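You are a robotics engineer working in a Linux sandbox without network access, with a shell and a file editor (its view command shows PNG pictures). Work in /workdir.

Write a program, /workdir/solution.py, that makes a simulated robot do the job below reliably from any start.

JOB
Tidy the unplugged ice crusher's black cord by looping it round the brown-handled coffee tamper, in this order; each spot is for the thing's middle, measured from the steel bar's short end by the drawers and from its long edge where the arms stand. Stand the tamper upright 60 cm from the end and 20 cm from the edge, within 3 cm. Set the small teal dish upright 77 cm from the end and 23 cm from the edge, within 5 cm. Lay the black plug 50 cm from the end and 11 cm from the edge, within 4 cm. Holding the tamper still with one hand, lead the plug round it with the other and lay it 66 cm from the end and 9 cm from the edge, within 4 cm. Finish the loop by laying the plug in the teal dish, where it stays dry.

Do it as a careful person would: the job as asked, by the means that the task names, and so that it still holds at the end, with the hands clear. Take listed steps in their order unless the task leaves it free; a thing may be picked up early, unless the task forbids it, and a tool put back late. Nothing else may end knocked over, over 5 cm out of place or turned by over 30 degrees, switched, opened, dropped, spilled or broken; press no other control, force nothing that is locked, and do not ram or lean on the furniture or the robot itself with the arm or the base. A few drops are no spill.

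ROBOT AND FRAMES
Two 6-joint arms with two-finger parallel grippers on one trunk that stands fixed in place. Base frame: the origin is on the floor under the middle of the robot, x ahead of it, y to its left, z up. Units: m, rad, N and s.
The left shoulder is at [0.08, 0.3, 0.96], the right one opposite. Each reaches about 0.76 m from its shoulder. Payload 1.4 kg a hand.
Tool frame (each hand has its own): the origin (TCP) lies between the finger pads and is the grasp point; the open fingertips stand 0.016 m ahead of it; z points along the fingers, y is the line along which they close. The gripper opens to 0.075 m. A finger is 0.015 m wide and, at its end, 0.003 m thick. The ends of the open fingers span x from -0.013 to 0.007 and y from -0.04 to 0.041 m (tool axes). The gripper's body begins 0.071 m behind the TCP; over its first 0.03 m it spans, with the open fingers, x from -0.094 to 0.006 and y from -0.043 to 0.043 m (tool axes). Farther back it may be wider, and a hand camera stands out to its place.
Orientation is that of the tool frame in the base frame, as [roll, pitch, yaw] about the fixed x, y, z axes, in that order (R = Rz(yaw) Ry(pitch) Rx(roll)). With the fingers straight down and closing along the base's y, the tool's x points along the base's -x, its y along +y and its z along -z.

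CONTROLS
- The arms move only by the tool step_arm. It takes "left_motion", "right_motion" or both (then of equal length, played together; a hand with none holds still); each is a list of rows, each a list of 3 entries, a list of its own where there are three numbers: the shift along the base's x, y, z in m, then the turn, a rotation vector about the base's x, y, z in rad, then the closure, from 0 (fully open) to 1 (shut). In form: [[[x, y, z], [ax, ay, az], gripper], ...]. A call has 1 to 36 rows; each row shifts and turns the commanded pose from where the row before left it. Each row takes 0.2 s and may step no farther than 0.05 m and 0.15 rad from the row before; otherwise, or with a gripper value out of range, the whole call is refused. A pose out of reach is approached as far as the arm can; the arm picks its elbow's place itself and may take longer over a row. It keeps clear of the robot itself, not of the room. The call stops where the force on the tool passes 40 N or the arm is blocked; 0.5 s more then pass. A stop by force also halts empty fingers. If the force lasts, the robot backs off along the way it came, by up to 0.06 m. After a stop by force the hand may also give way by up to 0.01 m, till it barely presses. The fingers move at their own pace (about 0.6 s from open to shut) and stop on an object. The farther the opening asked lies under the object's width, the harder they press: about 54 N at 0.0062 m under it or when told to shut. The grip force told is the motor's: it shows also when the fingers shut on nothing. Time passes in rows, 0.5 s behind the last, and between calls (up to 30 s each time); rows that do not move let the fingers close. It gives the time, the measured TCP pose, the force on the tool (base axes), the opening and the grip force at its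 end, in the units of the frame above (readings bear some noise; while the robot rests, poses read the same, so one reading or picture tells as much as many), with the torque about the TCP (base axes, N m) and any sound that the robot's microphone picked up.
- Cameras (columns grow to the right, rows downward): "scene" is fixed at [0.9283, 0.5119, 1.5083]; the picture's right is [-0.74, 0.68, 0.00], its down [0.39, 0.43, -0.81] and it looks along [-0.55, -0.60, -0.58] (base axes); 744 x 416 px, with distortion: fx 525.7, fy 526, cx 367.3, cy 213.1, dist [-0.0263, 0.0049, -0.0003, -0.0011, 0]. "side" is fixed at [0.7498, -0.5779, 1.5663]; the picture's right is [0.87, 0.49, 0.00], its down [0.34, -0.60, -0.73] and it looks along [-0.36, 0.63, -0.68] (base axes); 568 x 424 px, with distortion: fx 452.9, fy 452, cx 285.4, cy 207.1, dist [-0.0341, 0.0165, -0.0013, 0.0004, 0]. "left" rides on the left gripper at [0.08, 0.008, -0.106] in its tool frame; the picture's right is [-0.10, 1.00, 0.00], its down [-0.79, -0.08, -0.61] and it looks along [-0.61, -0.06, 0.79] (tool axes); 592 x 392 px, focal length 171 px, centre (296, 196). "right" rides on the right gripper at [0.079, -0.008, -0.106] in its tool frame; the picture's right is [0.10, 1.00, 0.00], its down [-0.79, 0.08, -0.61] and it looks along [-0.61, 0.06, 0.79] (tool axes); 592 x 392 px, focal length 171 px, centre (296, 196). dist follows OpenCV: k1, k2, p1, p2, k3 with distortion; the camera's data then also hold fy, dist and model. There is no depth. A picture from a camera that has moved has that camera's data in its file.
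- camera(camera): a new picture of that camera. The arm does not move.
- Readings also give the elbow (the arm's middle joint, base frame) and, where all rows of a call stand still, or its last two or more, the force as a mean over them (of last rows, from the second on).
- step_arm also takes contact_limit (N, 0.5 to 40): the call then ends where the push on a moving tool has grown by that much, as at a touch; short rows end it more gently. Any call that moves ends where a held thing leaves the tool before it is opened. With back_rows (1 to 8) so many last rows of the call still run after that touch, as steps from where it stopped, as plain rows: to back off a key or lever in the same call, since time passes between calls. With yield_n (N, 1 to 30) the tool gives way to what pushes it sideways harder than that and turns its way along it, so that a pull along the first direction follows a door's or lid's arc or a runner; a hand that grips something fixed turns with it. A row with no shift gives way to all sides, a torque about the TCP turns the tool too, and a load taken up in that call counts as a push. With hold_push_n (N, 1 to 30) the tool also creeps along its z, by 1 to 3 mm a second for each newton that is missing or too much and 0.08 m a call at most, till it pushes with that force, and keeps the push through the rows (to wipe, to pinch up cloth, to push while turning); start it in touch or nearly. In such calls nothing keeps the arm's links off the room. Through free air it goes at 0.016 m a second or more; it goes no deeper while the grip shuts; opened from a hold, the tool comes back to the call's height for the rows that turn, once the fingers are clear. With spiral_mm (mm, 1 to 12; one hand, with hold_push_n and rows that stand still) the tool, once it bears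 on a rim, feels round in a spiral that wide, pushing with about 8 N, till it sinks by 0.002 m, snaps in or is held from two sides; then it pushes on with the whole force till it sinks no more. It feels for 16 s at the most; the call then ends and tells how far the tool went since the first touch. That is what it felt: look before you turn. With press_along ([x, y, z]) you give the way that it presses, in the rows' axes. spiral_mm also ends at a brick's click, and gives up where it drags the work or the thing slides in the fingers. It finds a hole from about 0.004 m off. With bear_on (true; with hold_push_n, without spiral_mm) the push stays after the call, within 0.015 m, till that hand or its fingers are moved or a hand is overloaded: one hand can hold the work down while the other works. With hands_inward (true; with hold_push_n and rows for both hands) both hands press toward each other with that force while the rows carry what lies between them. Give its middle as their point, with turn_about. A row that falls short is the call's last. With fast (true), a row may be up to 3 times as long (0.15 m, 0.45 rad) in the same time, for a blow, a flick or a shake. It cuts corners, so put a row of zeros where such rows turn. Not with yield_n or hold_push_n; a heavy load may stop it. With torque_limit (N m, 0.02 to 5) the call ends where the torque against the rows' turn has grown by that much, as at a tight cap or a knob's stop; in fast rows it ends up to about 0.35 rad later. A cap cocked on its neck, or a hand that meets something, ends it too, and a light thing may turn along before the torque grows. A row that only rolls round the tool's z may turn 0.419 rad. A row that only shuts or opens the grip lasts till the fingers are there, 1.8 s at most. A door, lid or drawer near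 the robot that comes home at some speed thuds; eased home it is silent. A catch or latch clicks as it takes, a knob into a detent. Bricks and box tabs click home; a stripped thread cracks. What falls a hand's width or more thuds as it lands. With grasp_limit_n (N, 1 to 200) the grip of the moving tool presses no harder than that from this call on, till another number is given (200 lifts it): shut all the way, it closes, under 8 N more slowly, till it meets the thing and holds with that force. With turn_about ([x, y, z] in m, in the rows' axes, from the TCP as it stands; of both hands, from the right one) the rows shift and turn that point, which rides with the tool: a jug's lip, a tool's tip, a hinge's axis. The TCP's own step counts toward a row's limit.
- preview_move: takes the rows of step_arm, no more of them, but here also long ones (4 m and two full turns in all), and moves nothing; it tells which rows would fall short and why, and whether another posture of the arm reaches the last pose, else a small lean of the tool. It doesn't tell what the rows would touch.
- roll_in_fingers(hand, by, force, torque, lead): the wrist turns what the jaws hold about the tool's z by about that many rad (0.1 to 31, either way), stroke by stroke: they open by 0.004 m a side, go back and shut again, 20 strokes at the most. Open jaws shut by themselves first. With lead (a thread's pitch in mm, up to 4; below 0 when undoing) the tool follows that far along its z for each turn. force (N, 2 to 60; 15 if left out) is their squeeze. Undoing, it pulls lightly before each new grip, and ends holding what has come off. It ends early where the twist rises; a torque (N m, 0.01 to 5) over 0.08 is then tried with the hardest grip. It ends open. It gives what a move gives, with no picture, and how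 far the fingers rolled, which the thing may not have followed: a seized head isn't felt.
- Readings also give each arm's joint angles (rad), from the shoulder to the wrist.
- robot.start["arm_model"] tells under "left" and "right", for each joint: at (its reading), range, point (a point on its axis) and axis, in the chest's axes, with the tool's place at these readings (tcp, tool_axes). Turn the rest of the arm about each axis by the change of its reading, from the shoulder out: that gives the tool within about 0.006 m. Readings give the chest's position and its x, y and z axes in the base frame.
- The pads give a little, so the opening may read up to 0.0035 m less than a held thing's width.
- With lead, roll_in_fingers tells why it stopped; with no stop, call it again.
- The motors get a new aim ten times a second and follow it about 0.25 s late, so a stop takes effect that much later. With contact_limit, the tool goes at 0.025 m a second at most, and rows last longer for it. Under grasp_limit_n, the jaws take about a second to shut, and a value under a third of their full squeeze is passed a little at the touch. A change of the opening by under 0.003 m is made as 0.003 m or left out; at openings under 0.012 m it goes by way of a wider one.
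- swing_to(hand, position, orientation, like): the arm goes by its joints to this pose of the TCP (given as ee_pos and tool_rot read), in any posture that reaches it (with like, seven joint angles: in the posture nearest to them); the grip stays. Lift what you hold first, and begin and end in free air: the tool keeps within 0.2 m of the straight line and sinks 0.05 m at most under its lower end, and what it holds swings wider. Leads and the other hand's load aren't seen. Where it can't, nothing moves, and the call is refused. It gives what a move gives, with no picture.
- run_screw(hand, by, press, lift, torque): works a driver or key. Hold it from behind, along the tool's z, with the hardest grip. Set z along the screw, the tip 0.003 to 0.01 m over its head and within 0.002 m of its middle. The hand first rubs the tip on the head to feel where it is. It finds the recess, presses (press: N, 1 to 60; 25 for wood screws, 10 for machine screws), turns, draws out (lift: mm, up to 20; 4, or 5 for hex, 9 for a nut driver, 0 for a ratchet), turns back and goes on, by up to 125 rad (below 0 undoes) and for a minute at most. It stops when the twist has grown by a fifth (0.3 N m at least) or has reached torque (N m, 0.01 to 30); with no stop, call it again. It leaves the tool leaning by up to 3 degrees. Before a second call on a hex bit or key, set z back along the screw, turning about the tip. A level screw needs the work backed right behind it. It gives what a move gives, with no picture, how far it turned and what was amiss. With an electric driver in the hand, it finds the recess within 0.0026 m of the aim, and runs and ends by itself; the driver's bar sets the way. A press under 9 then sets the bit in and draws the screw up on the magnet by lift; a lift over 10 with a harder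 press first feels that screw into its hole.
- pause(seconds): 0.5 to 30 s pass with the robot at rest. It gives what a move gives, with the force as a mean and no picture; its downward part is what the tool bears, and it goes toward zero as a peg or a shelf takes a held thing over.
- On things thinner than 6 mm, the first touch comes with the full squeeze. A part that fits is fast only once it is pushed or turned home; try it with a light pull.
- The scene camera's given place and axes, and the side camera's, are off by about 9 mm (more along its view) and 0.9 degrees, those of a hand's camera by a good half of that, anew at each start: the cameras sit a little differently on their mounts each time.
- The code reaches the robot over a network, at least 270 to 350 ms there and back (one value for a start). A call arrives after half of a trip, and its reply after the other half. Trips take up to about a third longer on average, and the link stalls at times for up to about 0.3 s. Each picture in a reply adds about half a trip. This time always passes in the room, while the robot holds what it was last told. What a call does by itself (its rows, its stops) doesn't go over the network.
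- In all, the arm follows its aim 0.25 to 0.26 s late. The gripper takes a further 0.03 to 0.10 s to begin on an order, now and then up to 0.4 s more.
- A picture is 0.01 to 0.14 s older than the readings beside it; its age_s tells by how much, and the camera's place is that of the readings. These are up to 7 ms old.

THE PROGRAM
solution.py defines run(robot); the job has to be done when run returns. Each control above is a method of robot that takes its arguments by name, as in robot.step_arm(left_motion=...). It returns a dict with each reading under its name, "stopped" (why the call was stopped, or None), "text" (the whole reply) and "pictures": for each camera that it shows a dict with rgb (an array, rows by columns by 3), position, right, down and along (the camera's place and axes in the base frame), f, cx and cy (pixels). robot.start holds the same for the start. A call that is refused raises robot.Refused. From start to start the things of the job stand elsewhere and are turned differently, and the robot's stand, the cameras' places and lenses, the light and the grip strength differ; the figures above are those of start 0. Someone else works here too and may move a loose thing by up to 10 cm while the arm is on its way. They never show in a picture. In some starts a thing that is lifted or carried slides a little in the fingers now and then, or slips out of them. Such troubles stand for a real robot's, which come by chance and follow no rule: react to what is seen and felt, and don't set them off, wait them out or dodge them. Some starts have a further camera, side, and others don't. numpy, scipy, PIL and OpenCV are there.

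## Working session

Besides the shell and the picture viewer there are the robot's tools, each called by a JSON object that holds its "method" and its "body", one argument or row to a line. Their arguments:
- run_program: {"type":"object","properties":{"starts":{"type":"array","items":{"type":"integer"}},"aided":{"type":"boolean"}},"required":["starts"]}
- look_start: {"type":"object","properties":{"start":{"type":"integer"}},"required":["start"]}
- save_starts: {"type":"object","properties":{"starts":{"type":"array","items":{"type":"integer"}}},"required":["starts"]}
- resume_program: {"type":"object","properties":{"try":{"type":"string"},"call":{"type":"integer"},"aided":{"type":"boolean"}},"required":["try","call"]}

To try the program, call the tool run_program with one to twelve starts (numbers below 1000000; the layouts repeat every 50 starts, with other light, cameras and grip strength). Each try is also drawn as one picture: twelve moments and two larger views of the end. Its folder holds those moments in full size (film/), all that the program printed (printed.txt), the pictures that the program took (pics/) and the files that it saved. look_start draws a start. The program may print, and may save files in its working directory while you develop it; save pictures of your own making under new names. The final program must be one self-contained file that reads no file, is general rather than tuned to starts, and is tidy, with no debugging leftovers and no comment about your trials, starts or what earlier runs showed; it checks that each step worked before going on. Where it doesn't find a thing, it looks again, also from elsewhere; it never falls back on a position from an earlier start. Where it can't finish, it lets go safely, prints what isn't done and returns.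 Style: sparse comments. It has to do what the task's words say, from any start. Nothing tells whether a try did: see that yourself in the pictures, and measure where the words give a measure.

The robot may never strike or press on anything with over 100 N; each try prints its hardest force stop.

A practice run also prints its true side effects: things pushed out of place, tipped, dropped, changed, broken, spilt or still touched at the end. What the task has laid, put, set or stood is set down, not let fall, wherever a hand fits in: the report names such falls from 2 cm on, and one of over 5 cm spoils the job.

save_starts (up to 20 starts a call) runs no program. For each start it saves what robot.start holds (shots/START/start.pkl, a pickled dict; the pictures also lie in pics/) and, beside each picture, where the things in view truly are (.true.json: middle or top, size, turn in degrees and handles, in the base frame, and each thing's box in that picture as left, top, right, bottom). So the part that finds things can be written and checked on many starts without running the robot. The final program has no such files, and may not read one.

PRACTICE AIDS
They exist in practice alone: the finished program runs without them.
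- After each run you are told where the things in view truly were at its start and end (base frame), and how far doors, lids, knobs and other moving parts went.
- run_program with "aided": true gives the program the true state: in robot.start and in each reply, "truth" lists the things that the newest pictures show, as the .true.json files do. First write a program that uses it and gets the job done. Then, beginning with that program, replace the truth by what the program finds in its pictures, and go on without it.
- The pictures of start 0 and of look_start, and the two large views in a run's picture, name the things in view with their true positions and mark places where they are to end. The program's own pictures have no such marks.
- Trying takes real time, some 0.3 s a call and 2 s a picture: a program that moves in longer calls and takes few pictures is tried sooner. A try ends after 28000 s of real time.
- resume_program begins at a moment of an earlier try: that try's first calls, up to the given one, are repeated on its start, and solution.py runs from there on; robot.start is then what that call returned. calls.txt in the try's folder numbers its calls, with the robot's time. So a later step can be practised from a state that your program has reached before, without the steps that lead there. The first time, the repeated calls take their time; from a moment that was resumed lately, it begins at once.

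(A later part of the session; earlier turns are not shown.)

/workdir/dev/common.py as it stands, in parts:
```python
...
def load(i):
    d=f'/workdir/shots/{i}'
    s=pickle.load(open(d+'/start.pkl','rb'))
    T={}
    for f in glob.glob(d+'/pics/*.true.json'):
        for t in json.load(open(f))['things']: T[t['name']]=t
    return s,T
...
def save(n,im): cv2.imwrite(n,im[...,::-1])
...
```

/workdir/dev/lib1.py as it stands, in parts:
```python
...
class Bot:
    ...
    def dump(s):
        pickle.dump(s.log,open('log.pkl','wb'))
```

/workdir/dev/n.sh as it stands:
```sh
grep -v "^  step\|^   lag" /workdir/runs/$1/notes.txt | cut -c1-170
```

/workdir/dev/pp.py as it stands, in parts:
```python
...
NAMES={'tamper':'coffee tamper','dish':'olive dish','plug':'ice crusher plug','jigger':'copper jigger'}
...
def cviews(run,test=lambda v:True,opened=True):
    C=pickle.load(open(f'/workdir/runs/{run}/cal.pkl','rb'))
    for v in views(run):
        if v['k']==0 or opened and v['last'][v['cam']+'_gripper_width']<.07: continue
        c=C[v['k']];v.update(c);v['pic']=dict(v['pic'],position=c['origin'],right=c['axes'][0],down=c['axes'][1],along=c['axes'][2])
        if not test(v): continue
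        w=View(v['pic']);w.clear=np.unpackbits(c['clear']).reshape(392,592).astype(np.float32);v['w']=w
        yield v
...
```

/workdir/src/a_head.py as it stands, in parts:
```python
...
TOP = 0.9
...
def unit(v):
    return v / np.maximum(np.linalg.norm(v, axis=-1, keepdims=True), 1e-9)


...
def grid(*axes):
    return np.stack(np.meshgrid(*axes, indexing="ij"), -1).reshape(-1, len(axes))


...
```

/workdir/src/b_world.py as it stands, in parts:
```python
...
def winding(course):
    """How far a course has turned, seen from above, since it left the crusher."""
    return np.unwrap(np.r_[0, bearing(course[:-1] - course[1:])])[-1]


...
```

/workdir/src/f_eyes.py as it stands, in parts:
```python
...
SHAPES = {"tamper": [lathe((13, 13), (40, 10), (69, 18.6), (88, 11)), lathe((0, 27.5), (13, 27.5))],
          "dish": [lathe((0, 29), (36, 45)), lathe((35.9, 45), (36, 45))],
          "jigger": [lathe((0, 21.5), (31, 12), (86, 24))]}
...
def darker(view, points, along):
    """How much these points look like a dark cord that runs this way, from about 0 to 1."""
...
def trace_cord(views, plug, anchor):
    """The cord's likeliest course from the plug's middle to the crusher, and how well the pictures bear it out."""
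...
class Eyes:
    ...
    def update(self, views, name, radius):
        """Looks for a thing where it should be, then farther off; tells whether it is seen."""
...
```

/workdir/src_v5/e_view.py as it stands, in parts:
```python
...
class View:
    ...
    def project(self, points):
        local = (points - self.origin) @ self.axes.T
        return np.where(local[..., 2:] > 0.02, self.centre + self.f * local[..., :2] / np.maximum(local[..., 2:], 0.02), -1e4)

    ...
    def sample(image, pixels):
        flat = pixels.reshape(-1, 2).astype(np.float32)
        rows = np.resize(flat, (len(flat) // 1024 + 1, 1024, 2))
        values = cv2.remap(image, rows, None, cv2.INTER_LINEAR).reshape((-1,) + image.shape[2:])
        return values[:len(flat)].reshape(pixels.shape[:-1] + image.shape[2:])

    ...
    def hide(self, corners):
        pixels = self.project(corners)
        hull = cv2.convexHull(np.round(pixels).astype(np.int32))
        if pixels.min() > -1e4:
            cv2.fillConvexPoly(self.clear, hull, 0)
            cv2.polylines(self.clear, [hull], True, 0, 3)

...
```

{"method": "run_program", "body": {
  "starts": [203,204,246,245],
  "aided": true
}}

```text
start 203: the program ran to its end; ended at 589 s after 316 calls; force stops 0; side effects: none; picture: runs/030_start203/film.png
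truly, at the start (base frame, m): coffee tamper middle [0.522, 0.104, 0.944], turned -60.0 degrees; steel bar top top [0.78, 0.5, 0.9], turned -90.0 degrees; olive dish middle [0.646, 0.31, 0.918], turned 173.0 degrees; ice crusher plug middle [0.616, -0.18, 0.919], turned 54.0 degrees; copper jigger middle [0.5, -0.35, 0.943], turned 90.0 degrees; teaspoon middle [0.492, -0.225, 0.692], turned -78.0 degrees; spoon drawer middle [0.623, -0.35, 0.722], slid to 0.0 (shut 0.0, open 0.46); juice carton middle [0.515, 0.288, 0.596], turned -92.0 degrees; ice crusher cord middle [0.646, -0.174, 0.93]; juice carton middle [0.512, 0.378, 0.596], turned -89.0 degrees; juice cupboard door middle [0.41, 0.189, 0.474], turned to 0.0 degrees (shut 0.0, open 105.0)
truly, at the end (base frame, m): coffee tamper middle [0.61, -0.038, 0.944], turned -64.0 degrees; steel bar top top [0.78, 0.5, 0.9], turned -90.0 degrees; olive dish middle [0.634, 0.136, 0.918], turned 166.0 degrees; ice crusher plug middle [0.642, 0.136, 0.928], turned 99.0 degrees; copper jigger middle [0.5, -0.35, 0.943], turned 90.0 degrees; lid middle [0.515, 0.288, 0.711], turned -92.0 degrees
truly, parts that move: spoon drawer slides from 0 (shut) to 460 (open) mm: 0 at the start, 0 to 0 on the way, 0 at the end; juice cupboard door turns from 0 (shut) to 105 (open) degrees: 0 at the start, 0 to 0 on the way, 0 at the end; ice crusher hopper drawer slides from 0 (shut) to 170 (open) mm: 0 at the start, 0 to 0 on the way, 0 at the end; ice crusher switch turns from 0 (shut) to 44 (open) degrees: -0 at the start, -0 to -0 on the way, -0 at the end
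start [209 460] th 321 true [211 463  19]
hand0 [163 507] th 286 true [164 516  19]
carry fell short
hand1 [106 495] th 190 true [110 499  19]
hand2 [ 97 729] th 46 true [ 98 734  19]
bend [ 51 572] th -14 true [ 52 578  18]
arch [210 616] 52
S3 [111 492] th -11 true [113 497  21]
S4 [ 92 667] th -42 true [ 92 671  18]
S5 [231 775] th -78 true [237 779  28] tamper [205 605] dish [229 779]

start 204: the program ran to its end; ended at 459 s after 136 calls; force stops 0; side effects: none; picture: runs/030_start204/film.png
truly, at the start (base frame, m): coffee tamper middle [0.46, 0.002, 0.944], turned 57.0 degrees; steel bar top top [0.78, 0.4, 0.9], turned -90.0 degrees; olive dish middle [0.466, 0.233, 0.918], turned 33.0 degrees; ice crusher plug middle [0.698, -0.321, 0.919], turned 42.0 degrees; copper jigger middle [0.5, -0.45, 0.943], turned 90.0 degrees; spoon drawer middle [0.623, -0.45, 0.722], slid to 0.0 (shut 0.0, open 0.46); ice maker flap middle [0.391, 0.615, 0.671], turned to -0.0 degrees (shut 0.0, open 95.0); ice crusher cord middle [0.702, -0.291, 0.951]
truly, at the end (base frame, m): coffee tamper middle [0.631, 0.116, 0.944], turned 59.0 degrees; steel bar top top [0.78, 0.4, 0.9], turned -90.0 degrees; olive dish middle [0.466, 0.233, 0.918], turned 33.0 degrees; ice crusher plug middle [0.737, -0.278, 0.919], turned 57.0 degrees; copper jigger middle [0.5, -0.45, 0.943], turned 90.0 degrees; ice crusher cord middle [0.729, -0.268, 0.953]; lid middle [0.512, 0.278, 0.711], turned -89.0 degrees
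truly, parts that move: spoon drawer slides from 0 (shut) to 460 (open) mm: 0 at the start, 0 to 0 on the way, 0 at the end; ice maker flap turns from 0 (shut) to 95 (open) degrees: -0 at the start, -0 to -0 on the way, -0 at the end; ice crusher hopper drawer slides from 0 (shut) to 170 (open) mm: 0 at the start, 0 to 0 on the way, 0 at the end; ice crusher switch turns from 0 (shut) to 44 (open) degrees: -0 at the start, -0 to -0 on the way, -0 at the end
start [294 423] th -47 true [293 422  19]
missed plug 0.0036
hand0 [329 466] th -42 true [332 465  19]
hand1 [334 468] th -39 true [332 465  19]
hand2 [334 467] th -37 true [332 465  19]
hand3 [334 467] th -34 true [332 465  19]
hand4 [333 467] th -34 true [332 465  19]
hand5 [332 466] th -37 true [332 465  19]
hand6 [334 466] th -33 true [332 465  19]
Stopped: the cord could not be unwound
Not done: stand the tamper; set the dish; lay the plug on its first spot; lead it round the tamper; lay it in the dish

start 246: the program ran to its end; ended at 713 s after 288 calls; force stops 0; side effects: none; picture: runs/030_start246/film.png
truly, at the start (base frame, m): coffee tamper middle [0.457, -0.013, 0.944], turned -147.0 degrees; steel bar top top [0.78, 0.5, 0.9], turned -90.0 degrees; olive dish middle [0.465, 0.239, 0.918], turned 66.0 degrees; ice crusher plug middle [0.617, -0.135, 0.921], turned 73.0 degrees; copper jigger middle [0.5, -0.35, 0.943], turned 90.0 degrees; spoon drawer middle [0.623, -0.35, 0.722], slid to 0.0 (shut 0.0, open 0.46); ice crusher cord middle [0.657, -0.147, 0.952]; juice cupboard door middle [0.41, 0.189, 0.474], turned to 0.0 degrees (shut 0.0, open 105.0)
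truly, at the end (base frame, m): coffee tamper middle [0.627, 0.214, 0.944], turned -147.0 degrees; steel bar top top [0.78, 0.5, 0.9], turned -90.0 degrees; olive dish middle [0.465, 0.239, 0.918], turned 66.0 degrees; ice crusher plug middle [0.543, 0.037, 0.92], turned 11.0 degrees; copper jigger middle [0.5, -0.35, 0.943], turned 90.0 degrees; ice crusher cord middle [0.573, -0.036, 0.95]; lid middle [0.515, 0.288, 0.711], turned -92.0 degrees
truly, parts that move: spoon drawer slides from 0 (shut) to 460 (open) mm: 0 at the start, 0 to 0 on the way, 0 at the end; juice cupboard door turns from 0 (shut) to 105 (open) degrees: 0 at the start, 0 to 0 on the way, 0 at the end; ice crusher hopper drawer slides from 0 (shut) to 170 (open) mm: 0 at the start, 0 to 0.7 on the way, 0.7 at the end; ice crusher switch turns from 0 (shut) to 44 (open) degrees: -0 at the start, -0 to -0 on the way, -0 at the end
start [212 504] th -18 true [212 508  21]
carry fell short
hand0 [184 518] th -30 true [184 522  19]
hand1 [177 543] th -33 true [174 549  19]
carry fell short
hand2 [143 570] th -36 true [139 573  19]
hand3 [129 640] th -71 true [129 647  19]
hand4 [131 657] th -90 true [128 660  21]
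hand5 [138 674] th -94 true [135 678  20]
hand6 [142 676] th -96 true [138 680  20]
Stopped: the cord could not be unwound
Not done: stand the tamper; set the dish; lay the plug on its first spot; lead it round the tamper; lay it in the dish

start 245: the program ran to its end; ended at 162 s after 75 calls; force stops 0; side effects: none; picture: runs/030_start245/film.png
truly, at the start (base frame, m): coffee tamper middle [0.511, 0.079, 0.944], turned 90.0 degrees; steel bar top top [0.83, 0.45, 0.9], turned -90.0 degrees; olive dish middle [0.664, 0.219, 0.918], turned 102.0 degrees; ice crusher plug middle [0.776, -0.278, 0.921], turned 164.0 degrees; copper jigger middle [0.55, -0.4, 0.943], turned 90.0 degrees; spoon drawer middle [0.673, -0.4, 0.722], slid to 0.0 (shut 0.0, open 0.46); juice carton middle [0.562, 0.328, 0.596], turned -89.0 degrees; juice carton middle [0.565, 0.238, 0.596], turned -92.0 degrees; ice crusher cord middle [0.726, -0.15, 0.913]; juice carton middle [0.562, 0.121, 0.596], turned -93.0 degrees; ice maker flap middle [0.441, 0.665, 0.671], turned to -0.0 degrees (shut 0.0, open 95.0); juice cupboard door middle [0.46, 0.139, 0.474], turned to 0.0 degrees (shut 0.0, open 105.0)
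truly, at the end (base frame, m): coffee tamper middle [0.538, 0.25, 0.944], turned 90.0 degrees; steel bar top top [0.83, 0.45, 0.9], turned -90.0 degrees; olive dish middle [0.664, 0.219, 0.918], turned 102.0 degrees; ice crusher plug middle [0.776, -0.278, 0.921], turned 164.0 degrees; copper jigger middle [0.55, -0.4, 0.943], turned 90.0 degrees
truly, parts that move: spoon drawer slides from 0 (shut) to 460 (open) mm: 0 at the start, 0 to 0 on the way, 0 at the end; ice maker flap turns from 0 (shut) to 95 (open) degrees: -0 at the start, -0 to -0 on the way, -0 at the end; juice cupboard door turns from 0 (shut) to 105 (open) degrees: 0 at the start, 0 to 0 on the way, 0 at the end; ice crusher hopper drawer slides from 0 (shut) to 170 (open) mm: 0 at the start, 0 to 0 on the way, 0 at the end
start [318 412] th 75 true [321 415  21]
hand0 [317 409] th 72 true [321 415  21]
hand1 [318 411] th 71 true [321 415  21]
hand2 [327 414] th 71 true [321 415  21]
hand3 [321 412] th 71 true [321 415  21]
hand4 [319 411] th 72 true [321 415  21]
hand5 [319 411] th 71 true [321 415  21]
hand6 [321 413] th 71 true [321 415  21]
Stopped: the cord could not be unwound
Not done: stand the tamper; set the dish; lay the plug on its first spot; lead it round the tamper; lay it in the dish
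```

```bash
cd /workdir/dev; for r in 203 204 246 245; do echo $r; sh n.sh 030_start$r | sed -n '/== start/,/== hand3\|== bend/p' | grep "^cord\|^plan plug\|^==\|^bite" | cut -c1-60 | paste -sd'|' | cut -c1-1100; done; S=256 R=.17 N=10 python3 zc.py 203:start,hand0 204:start,hand0
```

```text
203
== start call 8|cord 0.5 324 plug -39|== park call 16|== hand0 call 36|bite 27 48.642|bite 24 38.696|bite 21 38.98|bite 18 42.918|bite 12 48.826|bite 27 48.642|bite 24 38.696|bite 21 38.98|bite 18 42.918|bite 12 48.826|plan plug right 38.696 tilt 36.0 y [-0.72  -0.369 -0.588]|cord 0.55 284 plug 286|== hand1 call 65|bite 27 41.26|bite 24 36.531|bite 21 40.268|bite 24 36.542|bite 21 39.238|bite 12 47.431|bite 27 41.26|bite 24 36.531|bite 21 40.268|plan plug right 18.12 tilt 36.0 y [-0.877 -0.259 -0.405]|cord 0.58 188 plug 190|== hand2 call 98|bite 30 38.026|bite 27 35.188|bite 24 36.213|bite 21 38.191|bite 18 42.192|bite 15 44.946|bite 12 45.207|bite 27 35.013|bite 24 36.034|bite 21 38.489|bite 18 42.244|bite 15 43.997|bite 12 43.37|bite 30 38.026|bite 27 35.188|bite 24 36.213|bite 21 38.191|bite 18 42.192|bite 15 44.946|bite 12 45.207|plan plug right 15.777 tilt 24.0 y [-0.948 -0.224 -0.225]|cord 0.52 28 plug 46|== bend call 139
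204
== start call 8|cord 0.42 -60 plug -47|cord 0.35 -44 plug -46|cord 0.4 -52 plug -48|cord 0.44 -44 plug -47|== park call 22|== hand0 call 40|bite 24 39.671|bite 21 39.639|bite 18 43.096|bite 15 44.352|bite 12 44.273|bite 24 39.671|bite 21 39.639|bite 18 43.096|bite 15 44.352|bite 12 44.273|plan plug right 3.874 tilt 52.0 y [0.418 0.859 0.294]|cord 0.45 332 plug -36|cord 0.43 332 plug -37|cord 0.38 324 plug -34|cord 0.32 -44 plug -42|== hand1 call 64|cord 0.43 332 plug -37|cord 0.44 340 plug -37|cord 0.4 332 plug -34|cord 0.23 124 plug -39|== hand2 call 76|cord 0.42 340 plug -36|cord 0.42 -12 plug -37|cord 0.4 332 plug -36|cord 0.31 -52 plug -37|== hand3 call 88
246
== start call 8|cord 0.22 -124 plug -19|cord 0.27 340 plug -18|cord 0.31 340 plug -19|cord 0.32 340 plug -18|== park call 22|== hand0 call 41|plan plug right 0.603 tilt 52.0 y [0.16  0.984 0.072]|cord 0.4 324 plug -38|cord 0.38 324 plug -33|cord 0.39 332 plug -31|cord 0.31 332 plug -30|== hand1 call 72|plan plug right 0.447 tilt 52.0 y [0.439 0.897 0.046]|cord 0.36 316 plug -33|== hand2 call 110|plan plug left 0.311 tilt 52.0 y [0.555 0.828 0.085]|cord 0.38 -324 plug -31|cord 0.38 332 plug -32|cord 0.37 332 plug -32|cord 0.4 324 plug -36|== hand3 call 140
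245
== start call 8|cord 0.51 68 plug 75|== park call 16|== hand0 call 33|cord 0.57 76 plug 72|== hand1 call 39|cord 0.51 68 plug 71|== hand2 call 45|cord 0.54 84 plug 71|== hand3 call 51
```

View /workdir/view/m.png

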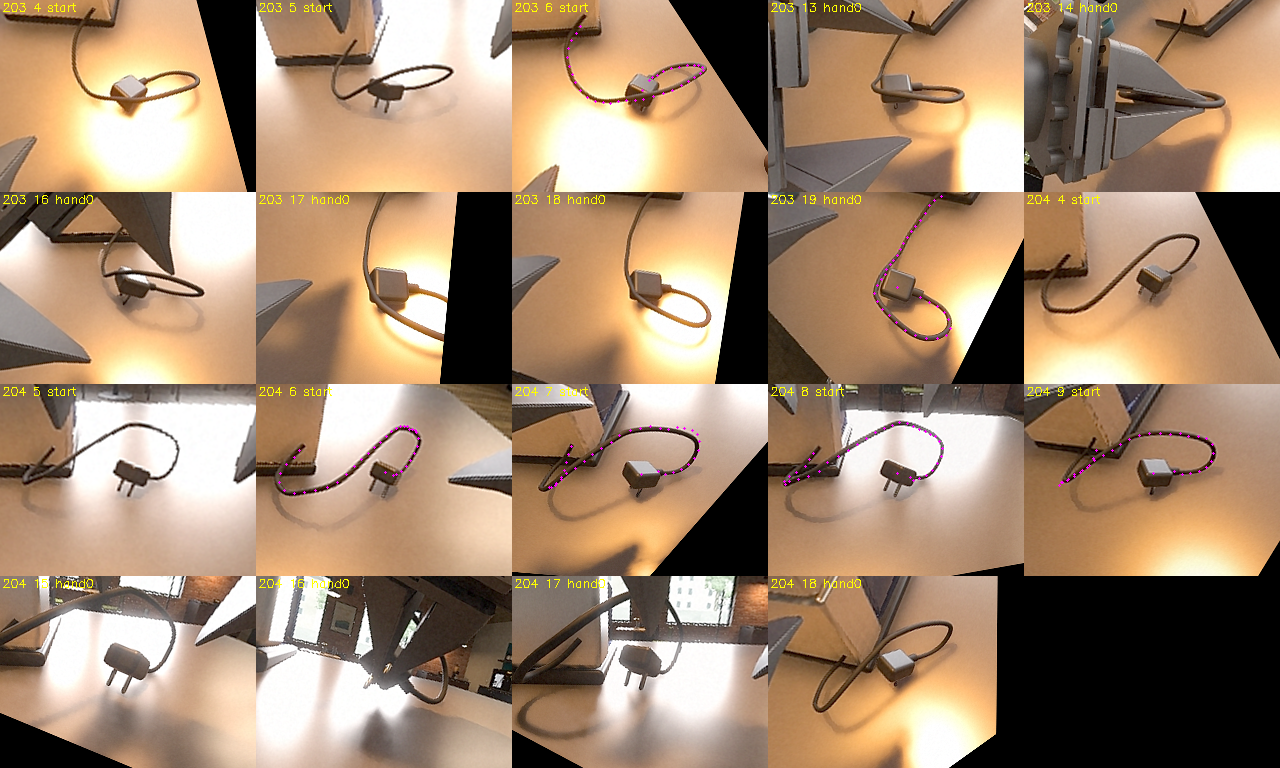

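```bash
cd /workdir/dev; sh n.sh 030_start246 | sed -n '/== hand4/,/== hand6/p' | cut -c1-120 | head -30; cat > s7.py <<'E'
from pp import *
rows=[]
for run in sorted(glob.glob('/workdir/runs/02[6-9]*')+glob.glob('/workdir/runs/030*'))[int(sys.argv[1])::2]:
    run=os.path.basename(run);V={v['k']:v for v in cviews(run,opened=False)};ks=sorted(V)
    for k in ks:
        for s in V[k]['saw']:
            if s['course'] is None: continue
            grp=[k]
            while len(grp)<3 and grp[0]-1 in V and V[grp[0]-1]['cam']==V[k]['cam'] and V[grp[0]-1]['origin'][2]>1.03 and np.linalg.norm(V[grp[0]-1]['origin']-s['middle'])>.25: grp.insert(0,grp[0]-1)
            if len(grp)<2: continue
            T=V[k]['T'];ws=[]
            for g in grp:
                w=copy.copy(V[g]['w']);w.clear=w.clear.copy()
                for n in SHAPES:
                    if NAMES[n] in T:
                        for part in sum(SHAPES[n],[]): w.hide(part+np.r_[T[NAMES[n]]['centre'][:2],TOP])
                w.shade=w.shade[...,:2].astype(np.float16);w.edges=w.rgb=None;w.clear=w.clear.astype(bool);ws.append(w)
            fresh=any('ice crusher cord' in V[g]['now'] for g in grp)
            c=T['steel bar top']['top']
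            rows.append(dict(run=run[-3:],k=k,tag=V[k]['tag'],ws=ws,middle=s['middle'],course=s['course'],anchor=np.array([c[0]-.05,c[1]-.62,.95]),true=np.array(T['ice crusher cord']['centre']) if fresh else None))
pickle.dump([dict(r,ws=[w.__dict__ for w in r['ws']]) for r in rows],open(f'/tmp/tr_{sys.argv[1]}.pkl','wb'));print(len(rows),sum(r['true'] is not None for r in rows))
E
OMP_NUM_THREADS=1 python3 s7.py 0 & OMP_NUM_THREADS=1 python3 s7.py 1; wait
```

```text
== hand4 call 175
twists [-71. -71. -31. -31. -51. -51.] lean [0. 0. 0. 0. 5. 5.] 1.297
twists [-71. -71. -31. -31. -31. -31.] lean [0. 0. 0. 0. 0. 0.] 0.25
twists [-71. -71. -31. -31. -31. -31.] lean [0. 0. 0. 0. 0. 0.] 0.25
plan plug left 0.25 tilt 40.0 y [ 0.942  0.335 -0.023]
saw 57 plug 0.57 [129 647] was [129 640] -77 err [1. 3.]
saw 60 plug 0.23 [137 652] was [ 62 750] -97 err [ 9. -5.]
saw 61 plug 0.32 [131 658] was [ 62 750] -85 err [3. 1.]
saw 63 plug 0.44 [133 658] was [131 658] -87 err [6. 1.]
cord 0.31 -92 plug -87
saw 63 plug 0.44 [133 658] was None -87 err [6. 1.]
saw 64 plug 0.48 [132 658] was [133 658] -90 err [5. 1.]
cord 0.3 276 plug -90
saw 64 plug 0.48 [132 658] was None -90 err [5. 1.]
saw 65 plug 0.5 [133 659] was [132 658] -89 err [5. 2.]
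cord 0.31 268 plug -89
saw 65 plug 0.5 [133 659] was None -89 err [5. 2.]
saw 66 plug 0.51 [131 657] was [133 659] -90 err [4. 0.]
cord 0.3 276 plug -90
saw 66 plug 0.51 [131 657] was None -90 err [4. 0.]
hand4 [131 657] th -90 true [128 660  21]
twists [-90. -90. -50. -70. -60. -60. -60.] lean [0. 0. 0. 0. 0. 0. 0.] 0.676
twists [-90. -90. -50. -70. -60. -60. -60.] lean [0. 0. 0. 0. 0. 0. 0.] 0.686
twists [-90. -90. -50. -70. -60. -60. -60.] lean [0. 0. 0. 0. 0. 0. 0.] 0.693
== hand5 call 212
twists [-90. -90. -50. -50. -70. -70.] lean [0. 0. 0. 0. 8. 0.] 2.94
twists [-90. -90. -30. -30. -20. -20.] lean [0. 0. 0. 0. 0. 0.] 0.677
twists [-90. -90. -30. -30. -20. -20.] lean [0. 0. 0. 0. 0. 0.] 0.677
plan plug left 0.677 tilt 44.0 y [ 0.906  0.383 -0.18 ]
saw 68 plug 0.53 [130 657] was [131 657] -86 err [2. 0.]
98 98
128 128
```

```bash
cd /workdir/dev; cat > s8.py <<'E'
from pp import *
from multiprocessing import Pool
rows=pickle.load(open('/tmp/tr_0.pkl','rb'))+pickle.load(open('/tmp/tr_1.pkl','rb'))
def one(i):
    r=rows[i];ws=[]
    for d in r['ws']:
        w=View.__new__(View);w.__dict__.update(d);w.shade=w.shade.astype(np.float32);w.clear=w.clear.astype(np.float32);ws.append(w)
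    c,s=trace_cord(ws,r['middle'],r['anchor']);al=unit(np.gradient(c[:-1],axis=0))
    d=np.array([darker(w,c[:-1],al) for w in ws]);m=d.mean(0)
    return s,m.mean(),np.sort(m)[:10].mean(),np.degrees(winding(c)),*(1000*(c[:-1].mean(0)-r['true'])),1000*(c[:,2].max()-TOP),len(ws)
if __name__=='__main__':
    with Pool(2) as p: R=np.array(p.map(one,range(len(rows))))
    np.save('/tmp/R.npy',R);e=np.linalg.norm(R[:,4:7]-np.median(R[:,4:7],0),axis=1)
    print('median',np.median(R[:,4:7],0),'err pct',np.percentile(e,[25,50,75,90]).round(1),'bad',(e>12).sum())
    for j,n in enumerate(('old','pure','worst')):
        o=np.argsort(R[:,j]);print(n,' '.join(f"{R[o[a:a+15],j].max():.2f}:{(e[o[a:a+15]]>12).sum()}" for a in range(0,len(o),15)))
    if len(sys.argv)>1:
        for r,x,q in zip(rows,R,e):
            if q>12: print(r['run'],r['k'],r['tag'],x[:3].round(2),x[3:].round().astype(int))
E
time OMP_NUM_THREADS=1 python3 s8.py 1
```

```text
median [-1.76283928 -3.11633882  0.51911243] err pct [ 5.1  7.5 13.9 72.1] bad 66
old 0.23:14 0.29:12 0.35:11 0.37:9 0.40:2 0.43:2 0.45:2 0.50:4 0.53:3 0.56:1 0.58:2 0.60:1 0.62:2 0.65:1 0.69:0 0.69:0
pure 0.41:14 0.46:13 0.51:10 0.55:6 0.58:6 0.61:2 0.64:2 0.65:3 0.66:2 0.69:4 0.71:0 0.74:2 0.75:0 0.77:1 0.80:1 0.83:0
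worst 0.03:15 0.10:14 0.17:11 0.20:9 0.25:1 0.28:2 0.31:3 0.33:0 0.37:6 0.40:1 0.43:1 0.47:1 0.51:1 0.55:0 0.65:1 0.70:0
153 8 start [0.19 0.41 0.2 ] [468  31  57  13  98   3]
153 9 start [0.31 0.5  0.15] [-252   43   96    1   69    3]
153 51 hand4 [0.43 0.6  0.19] [-388   86   57   -5   54    2]
155 19 hand0 [0.51 0.68 0.37] [220 -13  -3   7  56   2]
155 28 hand1 [0.48 0.66 0.35] [ 52 -10  10   3  96   2]
155 80 S5 [0.57 0.79 0.62] [-44  -5  13   6  95   2]
177 24 hand1 [0.59 0.72 0.43] [188 -12   4   2  44   2]
209 28 bend [0.62 0.72 0.43] [-44   1   4  -9  45   2]
221 7 start [0.37 0.51 0.18] [-364    2   61    7   57    3]
221 8 start [0.38 0.49 0.04] [-380    1   41    7   63    3]
258 7 start [0.37 0.51 0.3 ] [124  -7   8   1  37   3]
258 8 start [0.51 0.67 0.37] [124  -4   9  -3  31   3]
268 42 S3 [0.41 0.66 0.36] [-60   1 -25  -5  46   2]
204 22 hand0 [0.22 0.41 0.16] [124 -10 122 -24  47   3]
204 28 hand1 [0.24 0.42 0.13] [124 -10 118 -23  44   3]
204 34 hand2 [0.2  0.37 0.09] [132  -9 117 -23  44   3]
204 37 hand3 [0.36 0.52 0.16] [-36  74  -7 -30  55   2]
204 46 hand4 [0.3  0.49 0.13] [-28   8  -3 -16  73   3]
204 49 hand5 [0.36 0.49 0.14] [-36  80 -10 -27  61   2]
204 52 hand5 [0.24 0.4  0.08] [116 -10 117 -21  48   3]
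204 58 hand6 [0.29 0.46 0.1 ] [-52  13  -3 -22  73   3]
246 41 hand2 [0.38 0.57 0.17] [-324   85   59  -16   49    2]
246 44 hand2 [0.45 0.63 0.26] [316  18  -5  -7  79   2]
246 52 hand3 [ 0.17  0.33 -0.12] [292  10 -14   0  87   3]
246 53 hand3 [ 0.18  0.34 -0.03] [284  16 -14  -3  77   3]
246 63 hand4 [0.24 0.44 0.  ] [268  10 -10   7  99   3]
246 64 hand4 [0.3  0.49 0.05] [276  10 -14  11  97   3]
246 74 hand5 [0.36 0.52 0.12] [268  15  -5 -10  75   2]
246 75 hand5 [ 0.25  0.45 -0.02] [268   6 -17   3 101   3]
246 77 hand5 [0.36 0.56 0.14] [-100   16   -9   -5   78    2]
246 86 hand6 [0.3  0.49 0.04] [260   9 -15   1  93   3]
246 87 hand6 [0.36 0.53 0.2 ] [-92  24 -11 -17  62   3]
246 89 hand6 [0.3  0.49 0.1 ] [260   7 -14   3 102   2]
152 5 start [0.15 0.3  0.09] [68 -8 -3 18 70  3]
152 6 start [0.24 0.45 0.18] [-292   -4    1   17   58    3]
152 7 start [0.13 0.34 0.08] [-292  -15  -10   12   58    3]
152 8 start [0.14 0.27 0.04] [-300  -17  -10    2   59    3]
152 24 hand0 [0.44 0.63 0.39] [44 -1 -2 18 79  2]
152 40 bend [0.63 0.75 0.49] [-84   2   9   2  52   2]
152 75 S5 [0.5  0.64 0.28] [-124   -1   17   -1   30    2]
170 16 hand0 [0.57 0.64 0.18] [ 68  18 -23   2  59   2]
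170 82 S5 [ 0.29  0.41 -0.  ] [44 53 40  9 48  3]
170 84 S5 [0.42 0.59 0.25] [-540   25  -48    3   62    2]
154 5 start [0.25 0.36 0.2 ] [-60  62 -37 -38  54   3]
162 5 start [0.18 0.35 0.17] [308  44  26 -28  48   3]
162 6 start [0.12 0.31 0.08] [-76   9  27   6 108   3]
162 21 hand0 [0.35 0.53 0.19] [-124   -5  -16    9   74    3]
196 5 start [0.19 0.35 0.03] [404  48 -44 -34  43   3]
196 6 start [ 0.23  0.36 -0.04] [396  50 -48 -35  41   3]
196 21 hand0 [0.35 0.57 0.07] [436  62 -33  -6  58   2]
196 22 hand0 [0.29 0.46 0.03] [412  67 -47  -1  59   3]
196 23 hand0 [0.31 0.51 0.09] [412  68 -48   0  56   3]
196 24 hand0 [ 0.3   0.46 -0.05] [404  75 -50  -5  54   3]
196 31 hand1 [ 0.27  0.45 -0.08] [316  92 -62  -6  55   2]
196 32 hand1 [ 0.24  0.41 -0.06] [316  89 -60  -2  60   3]
196 41 hand2 [ 0.19  0.41 -0.01] [276  73 -49   4  88   2]
196 42 hand2 [0.22 0.46 0.01] [276  76 -50   2  80   3]
196 51 hand3 [0.28 0.47 0.  ] [340  79 -39  -6  57   2]
196 52 hand3 [ 0.28  0.49 -0.01] [348  87 -42  -9  54   3]
196 53 hand3 [0.29 0.45 0.05] [340  87 -39  -9  56   3]
196 54 hand3 [0.36 0.57 0.07] [340  86 -43  -6  57   3]
196 63 bend [0.33 0.56 0.22] [-420   -6   -6   13  150    2]
208 18 hand0 [0.47 0.56 0.17] [ 28   9 -27  11  55   2]
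208 27 bend [0.54 0.67 0.3 ] [-60   6   1  -8  44   2]
215 42 S3 [0.61 0.67 0.33] [-44   4   3  -9  42   2]
222 17 hand0 [0.5  0.64 0.36] [-28 -20  -6  17  57   2]
real	3m20.590s
user	5m39.934s
sys	0m51.794s
```

```bash
cd /workdir/dev; cat > s9.py <<'E'
from s8 import *
def views_(r):
    ws=[]
    for d in r['ws']:
        w=View.__new__(View);w.__dict__.update(d);w.shade=w.shade.astype(np.float32);w.clear=w.clear.astype(np.float32);ws.append(w)
    return ws
out=[]
for r in rows:
    c=r['course'][:-1];ws=views_(r);al=unit(np.gradient(c,axis=0));e=np.linalg.norm(1000*(c.mean(0)-r['true'])-[-2,-3,0])
    d=np.array([darker(w,c,al) for w in ws]);sh=grid(*[np.linspace(-.004,.004,5)]*2);d2=[];d3=[]
    for w in ws:
        x=darker(w,c+(sh@w.axes[:2])[:,None],al);d2.append(x[x.mean(1).argmax()])
        d3.append(ndimage.uniform_filter1d(x,7,axis=1).max(0))
    d2=np.array(d2);d3=np.array(d3);cl=np.array([w.sample(w.clear,w.project(c)) for w in ws])
    wm=lambda d:((d*cl).sum(0)+.1)/(cl.sum(0)+.4)
    out.append((e,d.mean(),d2.mean(),d3.mean(),wm(d2).mean(),np.sort(d2.mean(0))[:12].mean(),np.sort(d3.mean(0))[:12].mean(),np.sort(np.sort(d3,0)[-2])[:12].mean()))
out=np.array(out);good,bad=out[:,0]<14,out[:,0]>35;print(good.sum(),bad.sum())
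for j in range(1,out.shape[1]):
    b=np.sort(out[bad,j])[::-1];print(j,b[:5].round(2),[int((out[good,j]>b[n]).sum()) for n in (0,1,2,4)])
for r,o in zip(rows,out):
    if r['tag']=='start' and r['run'] in('204','246','196','154','153','162') or o[0]>35 and o[2]>.58: print(r['run'],r['k'],r['tag'],round(np.degrees(winding(r['course']))),o.round(2))
E
OMP_NUM_THREADS=1 python3 s9.py
```

```text
174 27
1 [0.6  0.56 0.55 0.54 0.53] [138, 148, 157, 161]
2 [0.6  0.6  0.59 0.58 0.55] [141, 145, 150, 160]
3 [0.68 0.64 0.62 0.61 0.61] [130, 148, 152, 160]
4 [0.56 0.56 0.55 0.54 0.54] [143, 145, 148, 153]
5 [0.38 0.27 0.23 0.23 0.21] [112, 152, 164, 165]
6 [0.53 0.41 0.39 0.38 0.37] [119, 165, 169, 170]
7 [0.66 0.33 0.31 0.31 0.29] [16, 158, 160, 165]
153 8 start 468 [76.27  0.37  0.37  0.41  0.4   0.13  0.21  0.22]
153 9 start -252 [114.13   0.55   0.6    0.68   0.56   0.38   0.53   0.66]
153 51 hand4 -388 [107.59   0.6    0.6    0.64   0.56   0.21   0.37   0.14]
204 6 start -60 [6.22 0.61 0.61 0.69 0.57 0.28 0.54 0.56]
204 7 start -44 [9.79 0.57 0.61 0.65 0.56 0.25 0.46 0.48]
204 8 start -52 [2.35 0.62 0.62 0.7  0.58 0.26 0.53 0.51]
204 9 start -44 [8.41 0.63 0.65 0.7  0.6  0.3  0.5  0.54]
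246 6 start -124 [11.61  0.41  0.41  0.49  0.39  0.13  0.36  0.3 ]
246 7 start 340 [6.74 0.48 0.48 0.56 0.46 0.25 0.45 0.37]
246 9 start 340 [4.47 0.49 0.49 0.59 0.45 0.11 0.4  0.21]
170 84 S5 -540 [47.31  0.53  0.59  0.61  0.55  0.27  0.35  0.15]
154 5 start -60 [83.96  0.37  0.38  0.4   0.44  0.23  0.32  0.25]
154 6 start -60 [4.55 0.59 0.59 0.69 0.55 0.33 0.54 0.53]
154 8 start -52 [11.33  0.52  0.52  0.58  0.54  0.25  0.46  0.21]
162 5 start -68 [28.85  0.39  0.4   0.45  0.43  0.24  0.35  0.25]
162 6 start -76 [30.12  0.32  0.35  0.44  0.35  0.09  0.29  0.23]
162 7 start -4 [9.04 0.47 0.48 0.53 0.51 0.28 0.41 0.33]
162 8 start -20 [4.4  0.46 0.46 0.53 0.47 0.2  0.41 0.34]
196 5 start 404 [7.522e+01 3.600e-01 3.600e-01 3.800e-01 3.900e-01 7.000e-02 1.800e-01
 2.000e-01]
196 6 start 396 [8.122e+01 3.500e-01 3.900e-01 4.300e-01 3.600e-01 1.000e-02 1.700e-01
 1.900e-01]
```

```bash
cd /workdir && ls && wc -l src/*.py && cat build.sh && cat src/a_head.py src/b_world.py
```

```text
build.sh
dev
notes.txt
pics
runs
shots
solution.py
src
src_v1
src_v2
src_v3
src_v4
src_v5
start0
summ.py
view
   77 src/a_head.py
  101 src/b_world.py
  115 src/c_arm.py
  434 src/d_plan.py
  160 src/e_view.py
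  413 src/f_eyes.py
  511 src/g_job.py
 1811 total
cat src/a_head.py dev/devlog.py src/b_world.py src/c_arm.py src/d_plan.py src/e_view.py src/f_eyes.py src/g_job.py dev/devtail.py > solution.py
"""Loop the ice crusher's cord round the tamper and lay its plug in the dish."""
import copy
import re
from contextlib import suppress
from dataclasses import dataclass, field, replace

import cv2
import numpy as np
from scipy import ndimage
from scipy.spatial import distance
from scipy.spatial.transform import Rotation

TOP = 0.9
UP = np.array([0.0, 0.0, 1.0])
OPEN = 0.075
SIDES = ("left", "right")

# Spots as (from the long edge, from the short end).
TAMPER_SPOT, DISH_SPOT = (0.20, 0.60), (0.23, 0.77)
FIRST_SPOT, SECOND_SPOT = (0.11, 0.50), (0.09, 0.66)
# The bar's fronts stand 2 cm proud of its top; spots are measured from between the two.
PROUD = 0.015


class Trouble(Exception):
    pass


class NoMove(Trouble):
    pass


class Unlooped(Trouble):
    pass


def unit(v):
    return v / np.maximum(np.linalg.norm(v, axis=-1, keepdims=True), 1e-9)


def wrap(angle):
    return (angle + np.pi) % (2 * np.pi) - np.pi


def turn(vector):
    vector = np.asarray(vector, float)
    return Rotation.from_rotvec(vector.reshape(-1, 3)).as_matrix().reshape(vector.shape + (3,))


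def yawed(angle):
    return turn(np.multiply.outer(angle, UP))


def heading(angle):
    return np.stack([np.cos(angle), np.sin(angle), np.zeros_like(angle)], -1)


def apply(R, v):
    return np.einsum("...ij,...j->...i", R, v)


def pointing(azimuth, tilt):
    """Tool axes with the fingers tilted from straight down toward an azimuth, closing level."""
    return yawed(azimuth) @ turn(np.multiply.outer(tilt, [0, -1, 0])) @ np.diag([-1.0, 1, -1])


def bearing(v):
    return np.arctan2(v[..., 1], v[..., 0])


def grid(*axes):
    return np.stack(np.meshgrid(*axes, indexing="ij"), -1).reshape(-1, len(axes))


def apart(a, b):
    return np.linalg.norm((np.asarray(a) - b)[..., :2], axis=-1)


# ---------------------------------------------------------------- what stands on the bar

# Radius and height (the jigger's with a berth); width in the grip, and the opening that lets go.
SIZES = {"tamper": (0.0275, 0.088, 0.036, OPEN), "dish": (0.045, 0.037, 0.004, 0.035),
         "plug": (0.027, 0.045, 0.036, 0.06), "cord": (0.027, 0.045, 0.005, 0.04), "jigger": (0.04, 0.102, 0, 0)}
CRUSHER = np.array([0.25, 0.19, 0.32])
DISH_FLOOR = 0.007
# The cord's length, where it leaves the crusher's front, and how far from the plug's middle it ends.
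CORD, OUTLET, RELIEF = 0.415, np.array([-0.01, -0.07, 0.05]), 0.031
LINKS = 34


def winding(course):
    """How far a course has turned, seen from above, since it left the crusher."""
    return np.unwrap(np.r_[0, bearing(course[:-1] - course[1:])])[-1]


@dataclass
class Thing:
    name: str
    at: np.ndarray
    score: float = 1.0
    middle: np.ndarray = None
    axes: np.ndarray = None
    twist: float = None
    bite: int = None

    def __post_init__(self):
        self.radius, self.height, self.held, self.release = SIZES[self.name]

    @property
    def centre(self):
        return self.at if self.middle is None else self.middle


@dataclass
class World:
    lip: float = 0.3
    end: float = None
    crusher: np.ndarray = None
    things: dict = field(default_factory=dict)
    cord: np.ndarray = None
    misses: list = field(default_factory=list)

    def spot(self, measures):
        return np.array([self.lip - PROUD + measures[0], self.end + measures[1], TOP])

    def measures(self, at):
        return (at - self.spot((0, 0)))[..., :2]

    @property
    def anchor(self):
        return self.crusher + OUTLET

    def tethered(self, plug, at, spins):
        """The nearest places that the cord lets the plug have after these turns, held by itself or at a bite of the cord."""
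        end, length = RELIEF * heading(plug.twist), CORD
        if plug.bite:
            end, length = self.cord[plug.bite] - plug.at, CORD * plug.bite / LINKS
        out = (at + yawed(spins) @ end - self.anchor) * [1, 1, 0]
        bend = np.abs(plug.twist + spins - bearing(-out))
        reach = length - 0.016 - 0.022 * (bend - np.sin(bend)) - 0.02 * np.maximum(bend - 2.6, 0)
        return at - unit(out) * np.maximum(apart(out, 0) - reach, 0)[:, None]

    def room(self, centres, radii, touching=(), exempt=0):
        """Distance of balls from the things; the first `exempt` balls may touch those named."""
        room = np.full(centres.shape[:-1], 0.1)
        for thing in self.things.values():
            gap = np.hypot(np.maximum(apart(centres, thing.at) - thing.radius, 0),
                           np.maximum(centres[..., 2] - thing.at[2] - thing.height, 0)) - radii
            if thing.name in touching:
                gap[..., :exempt] = 0.1
                gap += 0.01
            room = np.minimum(room, gap)
        return room if self.crusher is None else np.minimum(room, self.off_crusher(centres) - radii)

    def off_crusher(self, points):
        outside = np.abs(points - self.crusher - CRUSHER * [0.5, 0, 0.5]) - CRUSHER / 2
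        return np.linalg.norm(np.maximum(outside, 0), axis=-1)

    def free(self, thing, at):
        """Whether a thing can be set down at a place."""
        return at[0] > self.lip + thing.radius and all(
            apart(at, other.at) > thing.radius + other.radius for other in self.things.values() if other.name != thing.name)

    def sweep(self, thing, track, into=()):
        """A cost for carrying a thing's foot along this track."""
        cost = 0.0
        for other in self.things.values():
            if other.name not in (thing.name, *into):
                gap = apart(track, other.at) - thing.radius - other.radius
                gap = np.maximum(gap, track[:, 2] - other.at[2] - other.height)
                if gap.min() < min(0.004, gap[0] - 0.002, gap[-1] - 0.002):
                    return np.inf
                cost += 6 * (np.maximum(1 - gap / 0.03, 0) ** 2).mean()
        return cost

    def wrapped(self, at):
        """The angle by which the cord goes round a place, on its side toward the short end first."""
        return -wrap(np.diff(bearing(self.cord - at))).sum()
```

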